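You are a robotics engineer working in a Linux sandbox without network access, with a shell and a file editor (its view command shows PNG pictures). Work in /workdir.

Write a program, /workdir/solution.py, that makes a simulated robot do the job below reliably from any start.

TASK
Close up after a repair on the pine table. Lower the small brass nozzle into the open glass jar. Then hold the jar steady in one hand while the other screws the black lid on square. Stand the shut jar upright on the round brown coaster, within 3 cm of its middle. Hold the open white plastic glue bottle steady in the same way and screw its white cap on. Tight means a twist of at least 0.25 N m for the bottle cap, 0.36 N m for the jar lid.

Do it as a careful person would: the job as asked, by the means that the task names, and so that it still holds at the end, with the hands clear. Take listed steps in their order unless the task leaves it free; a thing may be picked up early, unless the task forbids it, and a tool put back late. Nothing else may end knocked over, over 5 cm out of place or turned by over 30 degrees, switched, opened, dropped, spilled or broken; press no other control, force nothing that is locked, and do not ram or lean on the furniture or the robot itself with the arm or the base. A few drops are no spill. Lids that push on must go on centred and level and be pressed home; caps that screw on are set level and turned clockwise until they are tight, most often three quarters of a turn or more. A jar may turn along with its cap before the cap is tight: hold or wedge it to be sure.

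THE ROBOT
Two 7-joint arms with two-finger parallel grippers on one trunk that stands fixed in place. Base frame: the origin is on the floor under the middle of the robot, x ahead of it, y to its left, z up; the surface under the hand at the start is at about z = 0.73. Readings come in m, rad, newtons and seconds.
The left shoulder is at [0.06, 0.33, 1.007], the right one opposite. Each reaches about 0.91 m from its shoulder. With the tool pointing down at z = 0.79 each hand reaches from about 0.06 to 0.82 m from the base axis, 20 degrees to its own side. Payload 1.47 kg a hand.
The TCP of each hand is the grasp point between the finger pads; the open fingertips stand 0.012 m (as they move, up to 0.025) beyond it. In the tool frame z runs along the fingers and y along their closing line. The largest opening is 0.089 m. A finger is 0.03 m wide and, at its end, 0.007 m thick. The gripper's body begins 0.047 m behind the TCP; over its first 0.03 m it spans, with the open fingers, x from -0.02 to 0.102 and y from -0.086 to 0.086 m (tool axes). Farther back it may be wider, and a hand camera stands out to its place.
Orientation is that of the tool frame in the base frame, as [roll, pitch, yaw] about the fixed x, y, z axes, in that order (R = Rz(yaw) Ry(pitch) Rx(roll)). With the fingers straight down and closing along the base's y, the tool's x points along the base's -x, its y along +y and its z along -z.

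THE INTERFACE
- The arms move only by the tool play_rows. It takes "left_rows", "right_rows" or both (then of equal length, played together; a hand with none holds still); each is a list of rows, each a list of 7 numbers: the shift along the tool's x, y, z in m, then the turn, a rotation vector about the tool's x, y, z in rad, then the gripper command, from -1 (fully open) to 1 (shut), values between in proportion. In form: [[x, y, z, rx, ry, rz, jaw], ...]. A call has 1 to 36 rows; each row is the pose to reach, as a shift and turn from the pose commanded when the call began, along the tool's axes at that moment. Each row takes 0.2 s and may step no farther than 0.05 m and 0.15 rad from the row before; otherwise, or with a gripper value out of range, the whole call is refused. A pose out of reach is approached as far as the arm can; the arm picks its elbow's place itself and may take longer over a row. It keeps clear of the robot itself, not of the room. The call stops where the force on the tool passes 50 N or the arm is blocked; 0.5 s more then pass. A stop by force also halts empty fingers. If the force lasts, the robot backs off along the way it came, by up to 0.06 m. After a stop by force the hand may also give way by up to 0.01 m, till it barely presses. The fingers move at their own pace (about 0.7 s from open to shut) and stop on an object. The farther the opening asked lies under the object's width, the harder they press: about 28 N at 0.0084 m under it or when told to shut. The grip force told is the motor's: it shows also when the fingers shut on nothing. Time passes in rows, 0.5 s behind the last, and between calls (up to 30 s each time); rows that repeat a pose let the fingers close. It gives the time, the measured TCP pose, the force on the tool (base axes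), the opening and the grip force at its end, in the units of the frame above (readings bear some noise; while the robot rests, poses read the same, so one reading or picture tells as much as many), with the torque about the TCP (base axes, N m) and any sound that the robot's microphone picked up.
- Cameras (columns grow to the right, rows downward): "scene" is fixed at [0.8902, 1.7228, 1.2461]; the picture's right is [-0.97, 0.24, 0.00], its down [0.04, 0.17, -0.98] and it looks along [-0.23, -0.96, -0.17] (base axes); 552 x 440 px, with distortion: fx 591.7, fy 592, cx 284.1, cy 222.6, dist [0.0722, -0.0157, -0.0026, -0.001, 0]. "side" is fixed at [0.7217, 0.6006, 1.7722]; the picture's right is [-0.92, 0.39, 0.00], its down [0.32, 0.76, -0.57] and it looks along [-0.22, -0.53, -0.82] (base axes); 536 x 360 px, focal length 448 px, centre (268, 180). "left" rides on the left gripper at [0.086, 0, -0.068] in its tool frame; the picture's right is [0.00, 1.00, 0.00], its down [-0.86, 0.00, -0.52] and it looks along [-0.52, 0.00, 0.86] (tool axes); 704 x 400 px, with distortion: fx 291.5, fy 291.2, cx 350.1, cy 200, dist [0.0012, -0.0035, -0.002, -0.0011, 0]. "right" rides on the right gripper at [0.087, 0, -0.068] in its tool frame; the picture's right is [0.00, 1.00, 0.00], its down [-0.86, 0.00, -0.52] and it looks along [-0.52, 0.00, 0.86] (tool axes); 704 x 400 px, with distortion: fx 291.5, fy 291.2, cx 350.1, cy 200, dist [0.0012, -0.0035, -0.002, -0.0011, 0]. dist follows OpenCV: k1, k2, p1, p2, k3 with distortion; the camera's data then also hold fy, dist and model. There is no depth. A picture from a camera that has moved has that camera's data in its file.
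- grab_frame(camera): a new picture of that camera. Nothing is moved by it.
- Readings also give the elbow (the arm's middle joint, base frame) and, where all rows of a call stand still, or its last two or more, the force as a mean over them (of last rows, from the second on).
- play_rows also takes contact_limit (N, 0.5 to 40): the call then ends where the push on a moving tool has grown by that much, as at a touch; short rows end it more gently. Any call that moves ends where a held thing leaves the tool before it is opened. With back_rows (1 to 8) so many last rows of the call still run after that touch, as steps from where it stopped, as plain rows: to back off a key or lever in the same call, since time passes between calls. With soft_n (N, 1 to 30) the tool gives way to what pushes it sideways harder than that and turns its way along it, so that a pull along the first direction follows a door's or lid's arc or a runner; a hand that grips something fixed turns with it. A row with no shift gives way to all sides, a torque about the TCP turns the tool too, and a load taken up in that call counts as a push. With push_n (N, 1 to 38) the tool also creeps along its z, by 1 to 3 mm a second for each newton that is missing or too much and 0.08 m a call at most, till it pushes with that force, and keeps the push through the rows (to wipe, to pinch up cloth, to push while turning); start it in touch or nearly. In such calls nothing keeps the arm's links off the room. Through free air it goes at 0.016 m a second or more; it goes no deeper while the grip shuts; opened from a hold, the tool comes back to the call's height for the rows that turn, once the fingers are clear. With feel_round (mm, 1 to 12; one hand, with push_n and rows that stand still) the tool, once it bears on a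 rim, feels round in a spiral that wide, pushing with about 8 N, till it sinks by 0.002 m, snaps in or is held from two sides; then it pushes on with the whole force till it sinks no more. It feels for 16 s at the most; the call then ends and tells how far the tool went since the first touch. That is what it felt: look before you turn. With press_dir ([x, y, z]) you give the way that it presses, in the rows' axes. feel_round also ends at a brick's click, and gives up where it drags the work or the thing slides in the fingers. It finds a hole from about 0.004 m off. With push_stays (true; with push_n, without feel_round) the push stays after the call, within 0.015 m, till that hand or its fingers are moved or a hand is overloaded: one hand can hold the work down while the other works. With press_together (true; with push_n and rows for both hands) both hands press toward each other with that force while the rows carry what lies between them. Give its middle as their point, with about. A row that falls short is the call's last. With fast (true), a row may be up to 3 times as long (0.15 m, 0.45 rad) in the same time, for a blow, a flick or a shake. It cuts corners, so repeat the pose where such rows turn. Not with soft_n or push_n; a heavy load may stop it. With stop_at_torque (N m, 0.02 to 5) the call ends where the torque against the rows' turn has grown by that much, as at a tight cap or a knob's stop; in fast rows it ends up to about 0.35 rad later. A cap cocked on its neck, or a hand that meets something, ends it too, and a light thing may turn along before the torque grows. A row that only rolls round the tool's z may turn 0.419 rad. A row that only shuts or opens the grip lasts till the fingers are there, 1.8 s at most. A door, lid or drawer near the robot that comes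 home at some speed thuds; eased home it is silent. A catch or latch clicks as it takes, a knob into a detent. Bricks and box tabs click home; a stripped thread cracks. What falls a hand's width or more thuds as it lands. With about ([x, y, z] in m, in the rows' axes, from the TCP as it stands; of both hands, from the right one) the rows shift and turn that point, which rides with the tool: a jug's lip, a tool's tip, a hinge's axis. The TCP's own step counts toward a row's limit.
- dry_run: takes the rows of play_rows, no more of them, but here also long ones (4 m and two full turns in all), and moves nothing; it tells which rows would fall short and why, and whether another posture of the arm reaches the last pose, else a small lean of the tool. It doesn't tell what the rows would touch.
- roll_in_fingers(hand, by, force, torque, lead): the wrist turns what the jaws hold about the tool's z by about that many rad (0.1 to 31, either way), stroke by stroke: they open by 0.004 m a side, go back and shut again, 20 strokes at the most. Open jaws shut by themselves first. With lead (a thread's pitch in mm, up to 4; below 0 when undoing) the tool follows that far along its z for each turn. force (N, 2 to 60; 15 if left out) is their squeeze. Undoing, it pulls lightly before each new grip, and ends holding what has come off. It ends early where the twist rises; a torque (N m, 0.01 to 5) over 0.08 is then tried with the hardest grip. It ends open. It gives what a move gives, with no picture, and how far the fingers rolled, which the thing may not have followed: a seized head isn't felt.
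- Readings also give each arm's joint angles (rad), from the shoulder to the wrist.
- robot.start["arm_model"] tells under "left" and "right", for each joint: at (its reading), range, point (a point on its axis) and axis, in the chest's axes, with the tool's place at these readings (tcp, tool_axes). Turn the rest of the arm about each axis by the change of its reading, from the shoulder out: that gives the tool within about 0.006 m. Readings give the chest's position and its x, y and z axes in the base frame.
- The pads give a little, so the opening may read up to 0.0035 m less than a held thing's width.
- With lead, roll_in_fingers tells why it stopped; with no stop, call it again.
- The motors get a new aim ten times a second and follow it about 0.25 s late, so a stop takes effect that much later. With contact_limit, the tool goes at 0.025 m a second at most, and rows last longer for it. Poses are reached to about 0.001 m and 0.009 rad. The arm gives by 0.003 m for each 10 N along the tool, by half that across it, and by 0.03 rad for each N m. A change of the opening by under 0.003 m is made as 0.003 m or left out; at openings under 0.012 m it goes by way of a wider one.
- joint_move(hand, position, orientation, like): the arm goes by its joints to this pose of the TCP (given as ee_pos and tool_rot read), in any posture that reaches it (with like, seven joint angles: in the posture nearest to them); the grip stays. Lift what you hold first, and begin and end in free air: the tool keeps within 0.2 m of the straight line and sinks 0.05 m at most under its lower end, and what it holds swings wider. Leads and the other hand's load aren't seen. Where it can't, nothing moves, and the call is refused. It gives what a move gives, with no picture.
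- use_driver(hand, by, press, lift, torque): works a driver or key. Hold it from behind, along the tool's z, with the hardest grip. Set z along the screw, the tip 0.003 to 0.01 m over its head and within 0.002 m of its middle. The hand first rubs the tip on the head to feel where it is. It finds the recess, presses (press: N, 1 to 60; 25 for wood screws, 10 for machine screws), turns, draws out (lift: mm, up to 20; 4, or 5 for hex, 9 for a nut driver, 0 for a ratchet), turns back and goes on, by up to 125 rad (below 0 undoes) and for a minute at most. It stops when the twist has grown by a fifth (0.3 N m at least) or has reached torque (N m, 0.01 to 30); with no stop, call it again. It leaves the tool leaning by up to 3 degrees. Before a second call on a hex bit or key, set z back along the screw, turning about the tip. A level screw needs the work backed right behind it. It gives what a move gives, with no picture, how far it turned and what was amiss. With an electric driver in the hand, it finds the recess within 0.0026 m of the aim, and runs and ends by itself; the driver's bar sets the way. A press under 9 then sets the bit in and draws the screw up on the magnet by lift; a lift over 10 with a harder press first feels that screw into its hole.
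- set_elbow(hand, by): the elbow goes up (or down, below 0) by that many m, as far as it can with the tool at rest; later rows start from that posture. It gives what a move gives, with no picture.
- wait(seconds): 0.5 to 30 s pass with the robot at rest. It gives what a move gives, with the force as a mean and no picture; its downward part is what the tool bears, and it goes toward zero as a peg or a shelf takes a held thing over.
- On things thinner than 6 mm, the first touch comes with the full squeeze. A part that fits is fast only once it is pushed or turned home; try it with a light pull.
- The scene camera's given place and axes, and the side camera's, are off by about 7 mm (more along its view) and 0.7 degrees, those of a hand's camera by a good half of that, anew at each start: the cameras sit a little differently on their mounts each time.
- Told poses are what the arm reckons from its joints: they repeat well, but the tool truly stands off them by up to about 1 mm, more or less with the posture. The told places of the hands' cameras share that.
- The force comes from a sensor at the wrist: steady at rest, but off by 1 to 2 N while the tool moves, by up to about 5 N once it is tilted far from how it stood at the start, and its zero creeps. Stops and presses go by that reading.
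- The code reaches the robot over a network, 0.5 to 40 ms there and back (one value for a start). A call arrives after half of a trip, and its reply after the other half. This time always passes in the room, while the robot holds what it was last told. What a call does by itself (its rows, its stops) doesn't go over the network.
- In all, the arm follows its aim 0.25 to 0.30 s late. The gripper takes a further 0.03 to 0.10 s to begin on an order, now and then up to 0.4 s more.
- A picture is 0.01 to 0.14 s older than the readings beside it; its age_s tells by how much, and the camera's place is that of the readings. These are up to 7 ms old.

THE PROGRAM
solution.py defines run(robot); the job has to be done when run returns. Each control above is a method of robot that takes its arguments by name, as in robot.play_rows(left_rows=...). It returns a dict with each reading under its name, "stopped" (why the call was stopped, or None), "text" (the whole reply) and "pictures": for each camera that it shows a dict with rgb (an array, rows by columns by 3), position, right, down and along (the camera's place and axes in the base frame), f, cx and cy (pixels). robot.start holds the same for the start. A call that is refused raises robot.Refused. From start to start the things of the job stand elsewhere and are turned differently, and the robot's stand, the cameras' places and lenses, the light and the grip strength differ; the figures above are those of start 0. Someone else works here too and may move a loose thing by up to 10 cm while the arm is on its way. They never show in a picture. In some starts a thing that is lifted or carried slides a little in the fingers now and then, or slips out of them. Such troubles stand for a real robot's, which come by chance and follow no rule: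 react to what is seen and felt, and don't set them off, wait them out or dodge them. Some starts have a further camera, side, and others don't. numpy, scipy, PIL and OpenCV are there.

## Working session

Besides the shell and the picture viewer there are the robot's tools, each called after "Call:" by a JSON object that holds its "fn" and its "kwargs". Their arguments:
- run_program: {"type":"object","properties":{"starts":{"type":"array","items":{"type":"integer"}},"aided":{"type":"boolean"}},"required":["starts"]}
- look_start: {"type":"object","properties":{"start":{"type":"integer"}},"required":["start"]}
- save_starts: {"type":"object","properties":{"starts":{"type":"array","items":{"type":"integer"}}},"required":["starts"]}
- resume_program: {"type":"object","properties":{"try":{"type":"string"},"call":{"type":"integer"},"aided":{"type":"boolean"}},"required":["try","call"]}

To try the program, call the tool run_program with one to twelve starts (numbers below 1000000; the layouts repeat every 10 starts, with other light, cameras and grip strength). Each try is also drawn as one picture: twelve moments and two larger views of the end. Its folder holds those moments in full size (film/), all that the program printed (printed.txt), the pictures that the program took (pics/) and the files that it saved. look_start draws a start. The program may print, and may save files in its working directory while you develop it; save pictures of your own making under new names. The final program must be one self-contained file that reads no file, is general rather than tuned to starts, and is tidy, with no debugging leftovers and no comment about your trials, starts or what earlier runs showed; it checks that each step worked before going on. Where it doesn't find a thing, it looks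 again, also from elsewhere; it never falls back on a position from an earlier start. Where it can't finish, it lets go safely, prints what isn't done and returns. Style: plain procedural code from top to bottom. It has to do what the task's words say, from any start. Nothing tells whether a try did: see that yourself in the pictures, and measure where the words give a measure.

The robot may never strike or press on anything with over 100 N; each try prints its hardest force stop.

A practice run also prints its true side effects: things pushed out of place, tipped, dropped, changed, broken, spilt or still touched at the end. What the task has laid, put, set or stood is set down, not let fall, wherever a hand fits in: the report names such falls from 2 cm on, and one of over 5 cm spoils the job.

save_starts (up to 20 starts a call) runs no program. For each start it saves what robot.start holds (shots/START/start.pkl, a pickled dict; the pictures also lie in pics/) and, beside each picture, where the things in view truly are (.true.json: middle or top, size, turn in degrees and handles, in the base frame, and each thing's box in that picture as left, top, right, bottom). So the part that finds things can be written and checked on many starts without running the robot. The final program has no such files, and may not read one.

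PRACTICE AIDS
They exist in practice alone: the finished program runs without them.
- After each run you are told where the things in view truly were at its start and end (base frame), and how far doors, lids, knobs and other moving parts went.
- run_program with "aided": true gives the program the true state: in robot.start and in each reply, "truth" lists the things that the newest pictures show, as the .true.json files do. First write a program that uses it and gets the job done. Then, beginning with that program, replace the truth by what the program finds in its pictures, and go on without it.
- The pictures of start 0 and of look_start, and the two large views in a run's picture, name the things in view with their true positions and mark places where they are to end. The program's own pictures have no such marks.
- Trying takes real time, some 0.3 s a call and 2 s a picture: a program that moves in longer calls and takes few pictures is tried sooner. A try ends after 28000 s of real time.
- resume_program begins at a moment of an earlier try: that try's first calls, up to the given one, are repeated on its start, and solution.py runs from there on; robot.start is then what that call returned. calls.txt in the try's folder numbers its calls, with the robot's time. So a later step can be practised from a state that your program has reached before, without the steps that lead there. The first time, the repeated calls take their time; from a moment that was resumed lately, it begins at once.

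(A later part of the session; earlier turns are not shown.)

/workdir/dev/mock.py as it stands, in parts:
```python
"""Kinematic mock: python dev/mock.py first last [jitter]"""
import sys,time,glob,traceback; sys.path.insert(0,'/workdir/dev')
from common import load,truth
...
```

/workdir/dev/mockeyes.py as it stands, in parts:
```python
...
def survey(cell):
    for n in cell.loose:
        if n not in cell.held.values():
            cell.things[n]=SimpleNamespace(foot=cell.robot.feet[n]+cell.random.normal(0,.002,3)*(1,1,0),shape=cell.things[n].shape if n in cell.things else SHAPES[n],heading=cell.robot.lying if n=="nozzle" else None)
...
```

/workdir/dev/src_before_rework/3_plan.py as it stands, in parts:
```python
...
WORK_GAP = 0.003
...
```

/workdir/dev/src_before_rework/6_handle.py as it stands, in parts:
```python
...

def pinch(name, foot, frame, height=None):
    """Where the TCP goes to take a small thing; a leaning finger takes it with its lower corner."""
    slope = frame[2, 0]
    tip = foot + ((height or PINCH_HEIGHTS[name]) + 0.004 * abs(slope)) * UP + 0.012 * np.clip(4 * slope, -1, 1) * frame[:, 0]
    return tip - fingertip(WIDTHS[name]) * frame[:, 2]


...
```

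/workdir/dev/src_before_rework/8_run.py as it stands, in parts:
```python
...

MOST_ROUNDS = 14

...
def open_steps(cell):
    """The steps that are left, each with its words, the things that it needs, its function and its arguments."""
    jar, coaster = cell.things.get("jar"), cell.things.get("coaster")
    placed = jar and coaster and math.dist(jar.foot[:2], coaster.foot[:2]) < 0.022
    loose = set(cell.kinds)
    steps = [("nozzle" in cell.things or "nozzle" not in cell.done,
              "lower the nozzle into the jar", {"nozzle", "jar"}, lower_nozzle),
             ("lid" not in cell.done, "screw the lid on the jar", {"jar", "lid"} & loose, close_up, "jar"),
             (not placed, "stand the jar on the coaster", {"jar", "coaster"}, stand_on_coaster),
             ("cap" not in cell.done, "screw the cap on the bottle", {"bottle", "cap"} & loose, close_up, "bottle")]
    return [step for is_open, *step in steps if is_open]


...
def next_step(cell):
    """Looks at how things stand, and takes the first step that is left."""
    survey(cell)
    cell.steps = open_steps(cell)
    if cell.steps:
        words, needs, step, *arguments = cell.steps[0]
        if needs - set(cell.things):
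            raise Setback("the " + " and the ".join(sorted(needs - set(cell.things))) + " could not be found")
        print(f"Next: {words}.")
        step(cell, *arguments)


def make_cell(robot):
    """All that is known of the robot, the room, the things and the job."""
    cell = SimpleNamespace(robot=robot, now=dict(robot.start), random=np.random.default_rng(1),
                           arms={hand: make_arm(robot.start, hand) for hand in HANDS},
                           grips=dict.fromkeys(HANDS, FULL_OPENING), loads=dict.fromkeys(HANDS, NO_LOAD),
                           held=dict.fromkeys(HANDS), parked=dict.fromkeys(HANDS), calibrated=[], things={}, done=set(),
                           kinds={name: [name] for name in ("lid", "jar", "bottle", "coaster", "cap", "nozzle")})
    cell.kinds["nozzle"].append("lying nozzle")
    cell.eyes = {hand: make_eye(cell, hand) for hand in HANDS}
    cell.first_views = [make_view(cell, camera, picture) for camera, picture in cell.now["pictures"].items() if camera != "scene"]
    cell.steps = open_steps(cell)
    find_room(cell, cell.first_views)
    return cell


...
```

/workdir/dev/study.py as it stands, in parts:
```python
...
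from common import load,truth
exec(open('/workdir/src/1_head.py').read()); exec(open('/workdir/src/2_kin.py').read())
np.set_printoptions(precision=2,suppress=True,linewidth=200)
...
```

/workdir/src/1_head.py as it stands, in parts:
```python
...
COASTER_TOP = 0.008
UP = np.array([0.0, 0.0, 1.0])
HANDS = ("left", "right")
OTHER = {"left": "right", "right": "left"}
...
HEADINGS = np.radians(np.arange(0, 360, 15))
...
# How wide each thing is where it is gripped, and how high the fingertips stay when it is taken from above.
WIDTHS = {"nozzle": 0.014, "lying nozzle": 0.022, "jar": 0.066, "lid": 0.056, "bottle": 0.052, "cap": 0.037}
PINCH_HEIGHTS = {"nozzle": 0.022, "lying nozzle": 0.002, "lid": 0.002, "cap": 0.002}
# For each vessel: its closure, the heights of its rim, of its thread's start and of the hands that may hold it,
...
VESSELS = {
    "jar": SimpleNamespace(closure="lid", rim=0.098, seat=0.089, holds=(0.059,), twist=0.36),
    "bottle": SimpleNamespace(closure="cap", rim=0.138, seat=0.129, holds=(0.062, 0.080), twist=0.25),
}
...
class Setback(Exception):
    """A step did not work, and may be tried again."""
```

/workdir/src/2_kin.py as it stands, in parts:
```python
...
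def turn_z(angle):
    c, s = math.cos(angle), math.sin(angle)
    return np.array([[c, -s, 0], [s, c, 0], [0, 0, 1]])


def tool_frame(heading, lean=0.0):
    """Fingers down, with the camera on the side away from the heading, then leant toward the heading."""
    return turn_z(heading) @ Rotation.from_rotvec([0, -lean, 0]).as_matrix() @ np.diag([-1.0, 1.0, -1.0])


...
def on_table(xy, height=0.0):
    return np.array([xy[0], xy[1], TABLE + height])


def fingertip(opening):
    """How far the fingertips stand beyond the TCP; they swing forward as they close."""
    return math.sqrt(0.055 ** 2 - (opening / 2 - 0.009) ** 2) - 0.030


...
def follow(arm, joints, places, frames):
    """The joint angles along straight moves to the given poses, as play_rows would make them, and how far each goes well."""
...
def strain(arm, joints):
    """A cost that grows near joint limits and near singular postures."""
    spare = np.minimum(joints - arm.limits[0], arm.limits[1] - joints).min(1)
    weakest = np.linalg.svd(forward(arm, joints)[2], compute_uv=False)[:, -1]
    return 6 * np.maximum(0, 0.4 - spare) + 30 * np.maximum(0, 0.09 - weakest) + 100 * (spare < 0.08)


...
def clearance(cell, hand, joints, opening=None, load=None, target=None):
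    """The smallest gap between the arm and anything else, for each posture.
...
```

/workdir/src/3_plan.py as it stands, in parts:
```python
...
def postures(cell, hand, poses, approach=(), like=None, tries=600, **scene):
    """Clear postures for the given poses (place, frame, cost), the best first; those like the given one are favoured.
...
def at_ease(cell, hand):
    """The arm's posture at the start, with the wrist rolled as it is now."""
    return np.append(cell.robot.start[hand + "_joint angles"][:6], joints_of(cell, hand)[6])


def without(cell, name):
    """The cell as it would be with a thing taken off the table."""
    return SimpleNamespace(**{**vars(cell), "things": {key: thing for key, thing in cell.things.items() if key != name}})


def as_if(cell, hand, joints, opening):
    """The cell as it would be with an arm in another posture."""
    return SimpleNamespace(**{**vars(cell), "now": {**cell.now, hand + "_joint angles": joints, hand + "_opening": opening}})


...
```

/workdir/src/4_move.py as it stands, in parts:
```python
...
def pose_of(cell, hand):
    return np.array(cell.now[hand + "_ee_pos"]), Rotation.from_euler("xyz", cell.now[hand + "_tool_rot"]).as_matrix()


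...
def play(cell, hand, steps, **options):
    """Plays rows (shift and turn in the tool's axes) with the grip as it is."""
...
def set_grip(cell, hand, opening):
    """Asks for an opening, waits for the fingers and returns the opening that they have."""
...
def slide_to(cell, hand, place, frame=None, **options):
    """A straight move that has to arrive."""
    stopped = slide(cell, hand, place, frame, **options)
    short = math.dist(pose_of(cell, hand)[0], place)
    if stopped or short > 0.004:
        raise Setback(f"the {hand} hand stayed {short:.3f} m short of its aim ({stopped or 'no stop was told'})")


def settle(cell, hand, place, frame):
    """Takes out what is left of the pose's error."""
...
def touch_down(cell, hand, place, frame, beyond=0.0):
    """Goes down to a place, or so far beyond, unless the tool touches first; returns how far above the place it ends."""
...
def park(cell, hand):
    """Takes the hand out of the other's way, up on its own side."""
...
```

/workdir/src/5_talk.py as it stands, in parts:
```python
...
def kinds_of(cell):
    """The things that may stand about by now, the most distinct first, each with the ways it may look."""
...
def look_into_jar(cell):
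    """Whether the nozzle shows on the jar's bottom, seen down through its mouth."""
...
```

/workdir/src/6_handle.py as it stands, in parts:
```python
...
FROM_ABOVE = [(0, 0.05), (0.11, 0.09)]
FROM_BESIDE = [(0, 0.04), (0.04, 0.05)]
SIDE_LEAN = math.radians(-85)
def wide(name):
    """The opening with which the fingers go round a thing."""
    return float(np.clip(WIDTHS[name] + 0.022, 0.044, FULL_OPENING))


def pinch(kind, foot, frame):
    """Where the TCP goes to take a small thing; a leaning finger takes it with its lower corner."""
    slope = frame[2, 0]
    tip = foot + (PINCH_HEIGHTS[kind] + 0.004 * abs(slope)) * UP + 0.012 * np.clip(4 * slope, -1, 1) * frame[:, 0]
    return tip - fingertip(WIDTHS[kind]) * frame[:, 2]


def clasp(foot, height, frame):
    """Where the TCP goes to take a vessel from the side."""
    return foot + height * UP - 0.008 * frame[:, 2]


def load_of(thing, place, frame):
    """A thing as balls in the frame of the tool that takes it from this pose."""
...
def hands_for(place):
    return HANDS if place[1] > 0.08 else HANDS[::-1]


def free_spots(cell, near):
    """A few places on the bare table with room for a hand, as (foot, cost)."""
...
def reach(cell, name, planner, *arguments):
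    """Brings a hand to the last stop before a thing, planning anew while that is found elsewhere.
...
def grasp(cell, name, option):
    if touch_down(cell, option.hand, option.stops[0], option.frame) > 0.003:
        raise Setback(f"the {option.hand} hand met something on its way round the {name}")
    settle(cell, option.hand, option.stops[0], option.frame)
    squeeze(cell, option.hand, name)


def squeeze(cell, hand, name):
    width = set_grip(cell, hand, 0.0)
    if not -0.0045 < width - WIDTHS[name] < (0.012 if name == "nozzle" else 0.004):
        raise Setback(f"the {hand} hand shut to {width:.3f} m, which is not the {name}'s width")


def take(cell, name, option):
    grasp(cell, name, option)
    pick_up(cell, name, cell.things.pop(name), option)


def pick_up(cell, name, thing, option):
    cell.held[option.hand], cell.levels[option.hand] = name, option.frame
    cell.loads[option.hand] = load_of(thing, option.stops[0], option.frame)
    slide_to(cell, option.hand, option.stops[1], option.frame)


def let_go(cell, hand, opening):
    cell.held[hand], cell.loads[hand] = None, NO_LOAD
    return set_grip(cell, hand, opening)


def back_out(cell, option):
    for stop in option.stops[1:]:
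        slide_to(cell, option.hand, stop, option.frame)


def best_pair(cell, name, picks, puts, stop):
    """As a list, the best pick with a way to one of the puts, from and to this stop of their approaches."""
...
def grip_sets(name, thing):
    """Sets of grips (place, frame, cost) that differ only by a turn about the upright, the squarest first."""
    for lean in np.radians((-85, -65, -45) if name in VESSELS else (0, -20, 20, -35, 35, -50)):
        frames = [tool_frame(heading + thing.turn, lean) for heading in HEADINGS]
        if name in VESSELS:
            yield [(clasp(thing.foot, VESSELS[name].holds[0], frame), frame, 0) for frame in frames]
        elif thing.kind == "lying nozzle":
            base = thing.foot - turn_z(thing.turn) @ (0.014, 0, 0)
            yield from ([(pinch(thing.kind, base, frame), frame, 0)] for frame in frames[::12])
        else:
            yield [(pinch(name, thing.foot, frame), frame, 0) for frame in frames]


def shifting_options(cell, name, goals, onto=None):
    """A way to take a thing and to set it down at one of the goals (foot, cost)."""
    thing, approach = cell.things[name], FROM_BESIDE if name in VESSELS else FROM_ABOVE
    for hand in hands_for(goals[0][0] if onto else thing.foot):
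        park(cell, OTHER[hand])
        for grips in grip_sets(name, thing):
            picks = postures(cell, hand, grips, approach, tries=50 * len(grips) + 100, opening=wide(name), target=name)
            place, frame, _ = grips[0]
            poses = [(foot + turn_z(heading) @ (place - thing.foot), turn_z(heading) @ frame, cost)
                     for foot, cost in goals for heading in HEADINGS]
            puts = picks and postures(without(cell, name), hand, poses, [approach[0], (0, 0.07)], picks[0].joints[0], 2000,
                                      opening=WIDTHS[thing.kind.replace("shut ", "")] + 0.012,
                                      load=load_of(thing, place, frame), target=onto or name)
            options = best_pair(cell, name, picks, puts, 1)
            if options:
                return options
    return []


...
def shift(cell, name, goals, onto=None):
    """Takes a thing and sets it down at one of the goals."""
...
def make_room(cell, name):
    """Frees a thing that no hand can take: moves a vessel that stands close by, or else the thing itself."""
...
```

```bash
cd /workdir && cat > dev/ed.py <<'EOF'
def sub(path, pairs):
    s=open(path).read()
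    for a,b in pairs:
        assert s.count(a)==1,(path,a,s.count(a))
        s=s.replace(a,b)
    open(path,'w').write(s)
def block(path,start,end,new):
    s=open(path).read(); i=s.index(start); j=s.index(end,i) if end else len(s)
    open(path,'w').write(s[:i]+new+s[j:])
EOF
python - <<'EOF'
import sys; sys.path.insert(0,'dev')
from ed import *
sub('src/1_head.py',[('"lying nozzle": 0.022, "jar"','"jar"'),('"lying nozzle": 0.002, "lid"','"lid"')])
sub('src/6_handle.py',[('def pinch(kind, foot, frame):','def pinch(name, foot, frame, height=None):'),
 ('(PINCH_HEIGHTS[kind] + 0.004','((height or PINCH_HEIGHTS[name]) + 0.004'),('fingertip(WIDTHS[kind])','fingertip(WIDTHS[name])'),
 ('pinch(thing.kind, base, frame)','pinch(name, base, frame, 0.002)'),
 ('''opening=WIDTHS[thing.kind.replace("shut ", "")] + 0.012,
                                      load=load_of(thing, place, frame), target=onto or name)''','''opening=WIDTHS[name] + 0.012, load=load_of(thing, place, frame), target=onto or name)''')])
EOF
cat > src/7_task.py <<'EOF'


# ---------------------------------------------------------------- the nozzle

NOZZLE_DEPTH = 0.006  # with the nozzle between them, only the fingers' thin ends fit into the jar's mouth
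# Grips on a lying nozzle's base: the hand's heading and lean, how far behind the nozzle's middle it grips,
# and how far it then tips the nozzle (degrees).
BASE_GRIPS = [(180, -45, 0.017, 45), (180, -60, 0.014, 60), (0, 0, 0.025, 70), (0, 35, 0.020, 35)]


def nozzle_grips(nozzle):
    """Sets of grips (place, frame, cost), each with the hand's pose at the jar's mouth as (offset from its middle, frame).

    A standing nozzle is taken by its stem. A lying one is taken by its base, and goes in tip first.
    """
    if nozzle.kind == "nozzle":
        yield ([(pinch("nozzle", nozzle.foot, tool_frame(heading)), tool_frame(heading), 0) for heading in HEADINGS],
               ((fingertip(WIDTHS["nozzle"]) - NOZZLE_DEPTH) * UP, tool_frame(0)))
        return
    for heading, lean, behind, tip in BASE_GRIPS:
        frame, tipping = tool_frame(*np.radians([heading, lean])), Rotation.from_euler("y", tip, degrees=True).as_matrix()
        place = pinch("nozzle", np.array([-behind, 0, 0]), frame, 0.002)
        offset = tipping @ (place - (-0.003, 0, 0.009))
        offset[2] = 0.015 * abs((tipping @ frame)[2, 0]) - fingertip(WIDTHS["nozzle"]) * (tipping @ frame)[2, 2]
        turn = turn_z(nozzle.turn)
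        yield [(nozzle.foot + turn @ place, turn @ frame, 0)], (offset, tipping @ frame)


def mouth_options(cell, name, hand, hang, like=None):
    """Ways to hang the nozzle into the jar's mouth."""
    mouth = cell.things[name].foot + VESSELS[name].rim * UP
    poses = [(mouth + turn_z(heading) @ hang[0], turn_z(heading) @ hang[1], 0) for heading in HEADINGS]
    return postures(cell, hand, poses, [(0, 0.048), (0.11, 0.035)], like, opening=0.03, target=name)


def nozzle_options(cell, name):
    """A way to take the nozzle with a hand that then reaches the jar's mouth."""
    for hand in hands_for((cell.things[name].foot + cell.things["jar"].foot) / 2):
        park(cell, OTHER[hand])
        for grips, hang in nozzle_grips(cell.things[name]):
            picks = postures(cell, hand, grips, FROM_ABOVE, at_ease(cell, hand), opening=wide(name), target=name)
            mouths = picks and mouth_options(without(cell, name), "jar", hand, hang, picks[0].joints[-1])
            for pick in best_pair(cell, name, picks, mouths, -1):
                pick.hang = hang
                return [pick]
    return []


def lower_nozzle(cell):
    pick = reach(cell, "nozzle", nozzle_options)
    if pick is None:
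        make_room(cell, "nozzle")
        return
    take(cell, "nozzle", pick)
    back_out(cell, pick)
    mouth = reach(cell, "jar", mouth_options, pick.hand, pick.hang, pick.put.joints[-1])
    if mouth is None:
        raise Setback("the jar's mouth cannot be reached")
    if touch_down(cell, pick.hand, mouth.stops[0], mouth.frame) > NOZZLE_DEPTH + 0.002:
        raise Setback("the nozzle did not go into the jar's mouth")
    for extra in (0.005, 0.009):
        let_go(cell, pick.hand, cell.now[pick.hand + "_opening"] + extra)
        if set_grip(cell, pick.hand, 0.0) < 0.003:
            break
    else:
        raise Setback("the nozzle did not leave the fingers")
    cell.done.add("nozzle")
    back_out(cell, mouth)


# ---------------------------------------------------------------- screwing

LONGEST_STROKE = 2.1
LEAST_TURN = 2.4  # a closure that binds before it has turned this far sits cocked
TWIST_RESERVE = 1.35


def turn_options(cell, name, hand, like=None):
    """Ways to screw a closure onto a vessel from above, each with the longest clockwise stroke that is clear."""
    arm, vessel = cell.arms[hand], VESSELS[name]
    seat = cell.things[name].foot + vessel.seat * UP
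    poses = [(pinch(vessel.closure, seat, tool_frame(heading)), tool_frame(heading), 0) for heading in HEADINGS]
    scene = {"opening": WIDTHS[vessel.closure] + 0.01, "target": name}
    options = postures(cell, hand, poses, [(0, 0.015), (0, 0.06)], like, **scene)[:40]
    if not options:
        return []
    joints, places, frames = (np.array(column) for column in zip(*((o.joints[0], o.stops[0], o.frame) for o in options)))
    track, good = follow(arm, joints, places, turn_z(-LONGEST_STROKE) @ frames)
    flat = track.reshape(-1, 7)
    clear = (clearance(cell, hand, flat, **scene) > WORK_GAP + 0.002) & (strain(arm, flat) < 1.6)
    strokes = LONGEST_STROKE * np.cumprod(good & clear.reshape(good.shape), axis=1).mean(1)
    for option, stroke in zip(options, strokes):
        option.stroke, option.cost = stroke, option.cost + 5 / max(stroke, 0.1)
    return sorted((option for option in options if option.stroke > 0.5), key=lambda option: option.cost)


def fetch_options(cell, closure, name, hand, plan=None):
    """A way to take a closure from straight above and carry it level to its vessel, if possible as planned before."""
    foot = cell.things[closure].foot
    turns = turn_options(without(cell, closure), name, hand, plan and plan.put.joints[0])
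    poses = [(pinch(closure, foot, tool_frame(heading)), tool_frame(heading), 0) for heading in HEADINGS]
    picks = turns and postures(cell, hand, poses, FROM_ABOVE, (plan or turns[0]).joints[0], opening=wide(closure), target=closure)
    return best_pair(cell, closure, picks, turns, -1)


def hold_options(cell, name):
    """Ways to hold a vessel from the side that leave the other hand room to fetch the closure and to screw it on."""
    vessel, foot = VESSELS[name], cell.things[name].foot
    for hand in HANDS:
        park(cell, hand)
    frames = [tool_frame(heading, SIDE_LEAN) for heading in HEADINGS]
    poses = [(clasp(foot, height, frame), frame, 0) for height in vessel.holds for frame in frames]
    holds = [hold for hand in HANDS for hold in postures(cell, hand, poses, FROM_BESIDE, tries=1500,
                                                         opening=wide(name), target=name)]
    options = []
    for hold in sorted(holds, key=lambda hold: hold.cost)[:30]:
        holding, other = as_if(cell, hold.hand, hold.joints[0], WIDTHS[name]), OTHER[hold.hand]
        if vessel.closure in cell.things:
            plans = fetch_options(holding, vessel.closure, name, other)
        else:
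            plans = turn_options(holding, name, other)
        if plans:
            hold.plan, hold.cost = plans[0], hold.cost + plans[0].cost
            options.append(hold)
        if len(options) == 4:
            break
    best = min(options, key=lambda hold: hold.cost, default=None)
    return sorted((hold for hold in options if hold.hand == best.hand), key=lambda hold: hold.cost)


def rearrange(cell, name):
    """Puts a vessel's closure where it is in neither hand's way, or else stands the vessel somewhere more open."""
    closure = VESSELS[name].closure
    rest = without(cell, closure)
    holds = hold_options(rest, name) if closure in cell.things else []
    if holds:
        side = (0, 0.1 if holds[0].hand == "right" else -0.1, 0)
        goals = free_spots(as_if(rest, holds[0].hand, holds[0].joints[0], wide(name)), cell.things[name].foot + side)
        if shifting_options(cell, closure, goals):
            shift(cell, closure, goals)
        else:
            make_room(cell, closure)
    else:
        shift(cell, name, free_spots(without(cell, name), on_table((0.42, 0.0))))


def set_on(cell, name, turn):
    """Lowers the closure over the neck; where it lands on the rim, presses lightly and then feels for the neck."""
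    hand, vessel = turn.hand, VESSELS[name]
    above = touch_down(cell, hand, turn.stops[0], turn.frame, 0.004)
    for press in ({"push_n": 8}, {"push_n": 6, "feel_round": 6}):
        if above > 0.004:
            play(cell, hand, np.zeros((8, 6)), **press)
            above = pose_of(cell, hand)[0][2] - turn.stops[0][2]
    if above > 0.006:
        raise Setback(f"the {vessel.closure} stayed {above:.3f} m above its seat")
    turn.stops[:, :2] = pose_of(cell, hand)[0][:2]


def roll_rows(angle):
    return [(0, 0, 0, 0, 0, part * angle) for part in np.linspace(0, 1, math.ceil(abs(angle) / 0.12) + 1)[1:]]


def regrip(cell, closure, turn, angle=0.0):
    """Opens, goes to this angle of the stroke and grips again; returns the twist read with open fingers."""
    frame = turn.frame @ turn_z(angle)
    let_go(cell, turn.hand, WIDTHS[closure] + 0.01)
    slide_to(cell, turn.hand, turn.stops[0], frame)
    settle(cell, turn.hand, turn.stops[0], frame)
    zero = cell.now[turn.hand + "_ft_torque"][2]
    squeeze(cell, turn.hand, closure)
    return zero


def screw(cell, name, turn):
    """Turns the closure clockwise stroke by stroke, and in small steps once it resists, until it is tight."""
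    hand, vessel = turn.hand, VESSELS[name]
    done, careful = turn.stroke, 0
    while cell.shut[name] < 20:
        if done > turn.stroke - 0.08:
            zero, done = regrip(cell, vessel.closure, turn), 0.0
        angle = 0.05 if careful else turn.stroke - done
        rows = roll_rows(angle)
        reply = play(cell, hand, rows + rows[-1:]) if careful else play(cell, hand, rows, push_n=4, stop_at_torque=0.14)
        turned = Rotation.from_matrix(turn.frame.T @ pose_of(cell, hand)[1]).as_rotvec()[2] - done
        cell.shut[name], twist = cell.shut[name] + turned, reply[hand + "_ft_torque"][2] - zero
        done = done + turned if reply["stopped"] or turned > angle - 0.1 else turn.stroke
        careful = 4 if reply["stopped"] or twist > 0.12 else max(0, careful - 1)
        if twist > TWIST_RESERVE * vessel.twist:
            return
    raise Setback(f"the {vessel.closure} did not get tight")


def take_off(cell, name, turn):
    """Undoes a closure and lifts it off its vessel."""
    vessel, thing = VESSELS[name], cell.things[name]
    for _ in range(math.ceil((cell.shut[name] + 1) / turn.stroke)):
        regrip(cell, vessel.closure, turn, turn.stroke)
        play(cell, turn.hand, roll_rows(-turn.stroke))
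    pick_up(cell, vessel.closure, SimpleNamespace(kind=vessel.closure, foot=thing.foot + vessel.seat * UP), turn)
    thing.kind = name
    del cell.shut[name]
    back_out(cell, turn)


def close_up(cell, name):
    closure = VESSELS[name].closure
    hold = reach(cell, name, hold_options)
    if hold is None:
        rearrange(cell, name)
        return
    grasp(cell, name, hold)
    hand, plan = OTHER[hold.hand], hold.plan
    if name not in cell.shut:
        pick = reach(cell, closure, fetch_options, name, hand, plan)
        if pick is None:
            raise Setback(f"the {closure} cannot be fetched")
        take(cell, closure, pick)
        back_out(cell, pick)
        plan = pick.put
    turn = reach(cell, name, turn_options, hand, plan.joints[0])
    if turn is None:
        raise Setback(f"the {name}'s neck cannot be reached")
    if name not in cell.shut:
        set_on(cell, name, turn)
        cell.things[name].kind, cell.shut[name] = "shut " + name, 0.0
    screw(cell, name, turn)
    if cell.shut[name] < LEAST_TURN:
        take_off(cell, name, turn)
        raise Setback(f"the {closure} went on cocked")
    cell.done.add(closure)
    let_go(cell, hand, WIDTHS[closure] + 0.01)
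    back_out(cell, turn)
    park(cell, hand)
    let_go(cell, hold.hand, wide(name))
    back_out(cell, hold)


# ---------------------------------------------------------------- the coaster

def stand_on_coaster(cell):
    middle = cell.things["coaster"].foot + COASTER_TOP * UP
    goals = [(middle, 0)] + [(middle + turn_z(heading) @ (0.012, 0, 0), 1.5) for heading in HEADINGS[::4]]
    shift(cell, "jar", goals, "coaster")
EOF
python - <<'EOF'
import sys; sys.path.insert(0,'/workdir/dev')
from ed import *
sub('/workdir/src/8_run.py',[('MOST_ROUNDS = 14','MOST_ROUNDS = 16'),
('''    loose = set(cell.kinds)
''','''    loose = set(kinds_of(cell))
'''),
('''    survey(cell)
    cell.steps''','''    survey(cell)
    if "nozzle" not in cell.done | set(cell.things) and "jar" in cell.things and look_into_jar(cell):
        cell.done.add("nozzle")
    cell.steps'''),
('''                           held=dict.fromkeys(HANDS), parked=dict.fromkeys(HANDS), calibrated=[], things={}, done=set(),
                           kinds={name: [name] for name in ("lid", "jar", "bottle", "coaster", "cap", "nozzle")})
    cell.kinds["nozzle"].append("lying nozzle")
''','''                           held=dict.fromkeys(HANDS), levels={}, parked=dict.fromkeys(HANDS), calibrated=[],
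                           things={}, shut={}, done=set())
''')])
EOF
cat dev/mock.py dev/mockeyes.py dev/aid.py
```

```text
"""Kinematic mock: python dev/mock.py first last [jitter]"""
import sys,time,glob,traceback; sys.path.insert(0,'/workdir/dev')
from common import load,truth
for f in sorted(glob.glob('/workdir/src/[1-8]*.py')): exec(compile(open(f).read(),f,'exec'))
exec(compile(open('/workdir/dev/mockeyes.py').read(),'mockeyes','exec'))
np.set_printoptions(precision=3,suppress=True,linewidth=200)
LAP={0:(.705,-.037),1:(.655,-.037),2:(.655,-.037),3:(.605,-.087),4:(.655,-.037),5:(.605,-.037),6:(.655,-.037),7:(.705,-.037),8:(.655,-.037),9:(.705,-.087)}
class Mock:
    class Refused(Exception): pass
    def __init__(s,i,jitter):
        s.start=load(i%20); s.lap=LAP[i%10]; T={**truth(i%10),**truth(i%10+10)}
        s.feet={n:on_table(T[n]['centre']) for n in ('jar','bottle','lid','cap','nozzle','coaster')}
        s.room=make_room_model(np.array([s.lap[0]-0.055,s.lap[1]+0.02]),0,np.array(s.lap),0)
        rng=np.random.default_rng(i); s.moved=None; s.lying=rng.uniform(0,6.3) if i>=100 else None
        for n in rng.permutation(list(s.feet))[:jitter]:
            for _ in range(200):
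                a=rng.uniform(0,6.3); p=s.feet[n]+rng.uniform(.05,.1)*np.array([math.cos(a),math.sin(a),0])
                if footing(s,p)>SHAPES[n][0][0]+0.005 and all(math.dist(p,f)>SHAPES[n][0][0]+SHAPES[m][0][0]+0.02 for m,f in s.feet.items() if m!=n): s.feet[n]=p; s.moved=(s.moved or [])+[(str(n),p[:2])]; break
        s.arms={h:make_arm(s.start,h) for h in HANDS}; s.q={h:np.array(s.start[h+'_joint angles']) for h in HANDS}
        s.open={h:0.0888 for h in HANDS}; s.grab={h:None for h in HANDS}; s.t=0; s.calls=0; s.pics=0; s.turned={'lid':0,'cap':0}; s.tz={h:0 for h in HANDS}; s.log=[]
    def pose(s,h):
        (p,),(R,),_=forward(s.arms[h],s.q[h]); return p,R
    def reply(s,stopped=None):
        s.calls+=1; r=dict(stopped=stopped,time=s.t)
        for h in HANDS:
            p,R=s.pose(h); r.update({h+'_ee_pos':p.tolist(),h+'_tool_rot':Rotation.from_matrix(R).as_euler('xyz').tolist(),h+'_joint angles':s.q[h].tolist(),h+'_opening':s.open[h],
              h+'_gripper_force':28 if s.grab[h] else 0,h+'_ft_torque':[0,0,s.tz[h]],h+'_contact_force':[0,0,0]})
        return r
    def carry(s,h):
        if s.grab[h]:
            n,off=s.grab[h]; p,R=s.pose(h); new=p+R@off
            if n=='jar':
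                for m in ('lid','nozzle'):
                    if math.dist(s.feet[m][:2],s.feet[n][:2])<0.01: s.feet[m]=s.feet[m]+new-s.feet[n]
            s.feet[n]=new
    def floor(s,n):
        f=s.feet[n]; d=lambda m: math.dist(f[:2],s.feet[m][:2])
        if n=='jar' and d('coaster')<0.05: return TABLE+0.008
        if n=='lid' and d('jar')<0.01: return TABLE+0.089
        if n=='cap' and d('bottle')<0.01: return TABLE+0.129
        return TABLE
    def joint_move(s,hand,position,orientation,like):
        q,ok=inverse(s.arms[hand],np.array(position),Rotation.from_euler('xyz',orientation).as_matrix(),np.array(like))
        s.t+=1+np.abs(q[0]-s.q[hand]).max(); s.q[hand]=q[0]; s.carry(hand); return s.reply()
    def play_rows(s,left_rows=None,right_rows=None,contact_limit=None,stop_at_torque=None,push_n=None,feel_round=None):
        h='left' if left_rows else 'right'; rows=np.array(left_rows or right_rows); p,R=s.pose(h); stopped=None
        d=np.diff(np.vstack([np.zeros(7),rows]),axis=0)
        assert len(rows)<=36 and np.linalg.norm(d[:,:3],axis=1).max()<=0.05 and np.linalg.norm(d[:,3:6],axis=1).max()<=0.15,rows
        s.t+=0.5+max(0.2*len(rows),np.linalg.norm(rows[-1,:3])/0.025 if contact_limit else 0)
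        w=(1-rows[-1,6])/2*0.089; row=rows[-1].copy()
        if s.grab[h] and w>s.open[h]:
            n=s.grab[h][0]; s.grab[h]=None; s.tz[h]=0
            if s.feet[n][2]-s.floor(n)>0.003 and n!='nozzle': s.log.append(f'{n} fell')
            s.feet[n][2]=s.floor(n)
        if not s.grab[h]:
            if w<s.open[h]:
                for n in (('jar','bottle') if abs(R[2,2])<0.8 and p[2]>TABLE+0.05 else ())+('lid','cap','nozzle'):
                    tip=p+R[:,2]*0.01; f=s.feet[n]
                    if math.dist(tip[:2],f[:2])<0.025 and f[2]<tip[2]<f[2]+SHAPES[n][-1][1]+0.022 and w<WIDTHS[n]<s.open[h]: s.grab[h]=(n,(f-p)@R); w=WIDTHS[n]; break
            s.open[h]=w
        if s.grab[h] and s.grab[h][0] in s.turned and row[5]>0.01 and s.floor(s.grab[h][0])>TABLE:
            n=s.grab[h][0]
            if stop_at_torque and s.turned[n]+row[5]>4.6: row[5]=max(0.02,4.6-s.turned[n]); stopped='torque'
            s.turned[n]+=row[5]; s.tz[h]=max(0.04,1.4*(s.turned[n]-4.45))
        goal=p+R@row[:3]
        if s.grab[h] and goal[2]<p[2]:
            n=s.grab[h][0]; sink=s.floor(n)-(s.feet[n][2]+goal[2]-p[2])
            if sink>0: goal[2]+=sink; stopped='contact' if contact_limit else None
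        track,good=follow(s.arms[h],s.q[h],goal[None],(R@Rotation.from_rotvec(row[3:6]).as_matrix())[None])
        if not good[0,-1]: s.log.append('follow failed')
        s.q[h]=track[0,-1]; s.carry(h); return s.reply(stopped)
if __name__=='__main__':
    a,b=int(sys.argv[1]),int(sys.argv[2]); jitter=int(sys.argv[3]) if len(sys.argv)>3 else 0
    _carry=shift
    def shift(cell,name,*x,**k):
        cell.robot.log.append('carry '+name); return _carry(cell,name,*x,**k)
    _screw=screw
    def screw(cell,name,turn):
        R=pose_of(cell,OTHER[turn.hand])[1]
        cell.robot.log.append(f'{name}: {turn.hand} screws, stroke {turn.stroke:.2f}, hold heading {math.degrees(math.atan2(R[1,2],R[0,2])):.0f}'); return _screw(cell,name,turn)
    def print(*a,**k):
        if 'flush' in k: __builtins__.print(*a,**k)
        elif not a[0].startswith('Done'): r.log.append(a[0])
    for i in range(a,b+1):
        r=Mock(i,jitter); t=time.time()
        try: run(r); end='end'
        except Setback as e: end='SETBACK '+str(e)+' @'+' '.join(f.name for f in traceback.extract_tb(e.__traceback__)[2:])
        ok=math.dist(r.feet['jar'][:2],r.feet['coaster'][:2])<0.03 and min(r.turned.values())>4.6 and math.dist(r.feet['nozzle'][:2],r.feet['jar'][:2])<0.02
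        print(i,'OK ' if ok else 'BAD',end,f'sim {r.t:.0f}s calls {r.calls} pics {r.pics} cpu {time.time()-t:.0f}s',r.log,r.moved or '',flush=True)
def make_room_model(table_xy,table_turn,laptop_xy,laptop_turn):
    T,L=turn_z(table_turn),turn_z(laptop_turn); t,l=on_table(table_xy),on_table(laptop_xy); I=np.eye(3)
    laptop=(l,L,np.array([.13,.185,.019]))
    return SimpleNamespace(table=(t,T,np.array([.365,.45,0])),laptop=laptop,boxes=[(t+T@(0,-.45-.014-.5,0),T,np.array([2,.5,2])),(t+T@(.3+.5,0,0),T,np.array([.5,2,2])),laptop,
      (l+L@(.157,0,.135),L@Rotation.from_rotvec([0,0.23,0]).as_matrix(),np.array([.008,.185,.135])),
      (t+T@(.405,.43,0),T,np.array([.2,.25,.45])),
      (np.array([-0.04,0,0.64]),I,np.array([.2,.45,.1])),(np.array([-0.06,0,1.2]),I,np.array([.12,.09,.6]))])
def find_room(cell): cell.room=cell.robot.room
def survey(cell):
    for n in cell.loose:
        if n not in cell.held.values():
            cell.things[n]=SimpleNamespace(foot=cell.robot.feet[n]+cell.random.normal(0,.002,3)*(1,1,0),shape=cell.things[n].shape if n in cell.things else SHAPES[n],heading=cell.robot.lying if n=="nozzle" else None)
def look_at(cell,hand,name):
    cell.robot.pics+=1; cell.things[name].foot=cell.robot.feet[name].copy()

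import pickle, time, traceback
NAMES={'spray nozzle':'nozzle','jar of fittings':'jar','coaster':'coaster','wood glue bottle':'bottle','bottle cap':'cap','jar lid':'lid'}
SHOTS=[]; TRUTH={}
def tr(r):
    t={NAMES[t['name']]:t for t in r['truth'] if t['name'] in NAMES}; TRUTH.update(t); return t
def snap(cell,cam,tag):
    r=cell.robot.grab_frame(camera=cam); tr(r)
    SHOTS.append(dict(tag=tag,cam=cam,pic=r['pictures'][cam],truth=dict(TRUTH),seen=list(tr(r)),held=dict(cell.held),state={k:v for k,v in cell.now.items() if k not in('pictures','truth','arm_model','text')}))
    return r
def set_truth(cell,n):
    t=TRUTH[n]; th=cell.things.setdefault(n,SimpleNamespace(shape=SHAPES[n],heading=None))
    th.foot=on_table(t['centre'])
    if n=='nozzle' and t['tilt']>45:
        X,Y=np.meshgrid(*[np.arange(-.025,.025,.001)]*2); P=np.stack([X,Y,0*X],-1)+t['centre']; best=0
        for s in SHOTS:
            if s['truth']['nozzle']['centre']!=t['centre']: continue
            p=s['pic']; d=P-p['position']; z=d@p['along']
            im=cv2.remap(p['rgb'],(d@p['right']/z*p['f']+p['cx']).astype('f4'),(d@p['down']/z*p['f']+p['cy']).astype('f4'),1).astype(float)
            blue=im[...,2]>1.5*im[...,0]+8
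            if blue.sum()>80 and s['tag']=='survey': th.heading=math.atan2(Y[blue].mean(),X[blue].mean())
        th.shape=SHAPES['lying nozzle']; print('lying nozzle',t['centre'],th.heading)
def find_room(cell):
    cell.eyes={h:make_eye(cell,h) for h in HANDS}; tr(cell.robot.start)
    lap=[t for t in cell.robot.start['truth'] if t['name']=='laptop']
    LAP={0:(.705,-.037),1:(.655,-.037),2:(.655,-.037),3:(.605,-.087),4:(.655,-.037),5:(.605,-.037),6:(.655,-.037),7:(.705,-.037),8:(.655,-.037),9:(.705,-.087)}
    CO=[(.877,-.316),(.684,-.351),(.774,-.378),(.642,-.435),(.820,-.385),(.691,-.341),(.753,-.354),(.875,-.418),(.824,-.292),(.873,-.451)]
    l=np.array(LAP[int(np.argmin(np.linalg.norm(np.array(CO)-TRUTH['coaster']['centre'][:2],axis=1)))])
    cell.room=make_room_model(l+(-.055,.02),0,l,0)
    for n in TRUTH: set_truth(cell,n)
def survey(cell):
    mid,ax,_=cell.room.table
    for hand,spot in (('left',(-.18,.2,0)),('right',(.15,-.27,0)),('right',(-.18,-.2,0))):
        set_grip(cell,hand,FULL_OPENING) if cell.grips[hand]<0.08 else 0
        o=view_options(cell,hand,mid+ax@spot,0.42)
        if not o: park(cell,OTHER[hand]); o=view_options(cell,hand,mid+ax@spot,0.42)
        travel(cell,o); snap(cell,hand,'survey')
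    for n in cell.loose: set_truth(cell,n)
    for hand in HANDS:
        if cell.eyes[hand].error is None:
            park(cell,OTHER[hand]); h0=math.atan2(-pose_of(cell,hand)[1][1,0],-pose_of(cell,hand)[1][0,0])
            for k in range(3):
                travel(cell,view_options(cell,hand,cell.things['jar'].foot+0.083*UP,0.21,(0.0,),h0+np.array([-.2,0,.2])+k*2.1)); snap(cell,hand,'calib'); set_truth(cell,'jar')
            cell.eyes[hand].error=0
def look_at(cell,hand,name):
    snap(cell,hand,name)
    for n in cell.things:
        old=cell.things[n].foot; set_truth(cell,n)
        if math.dist(old,cell.things[n].foot)>0.004: print('   moved',n,old,cell.things[n].foot)
```

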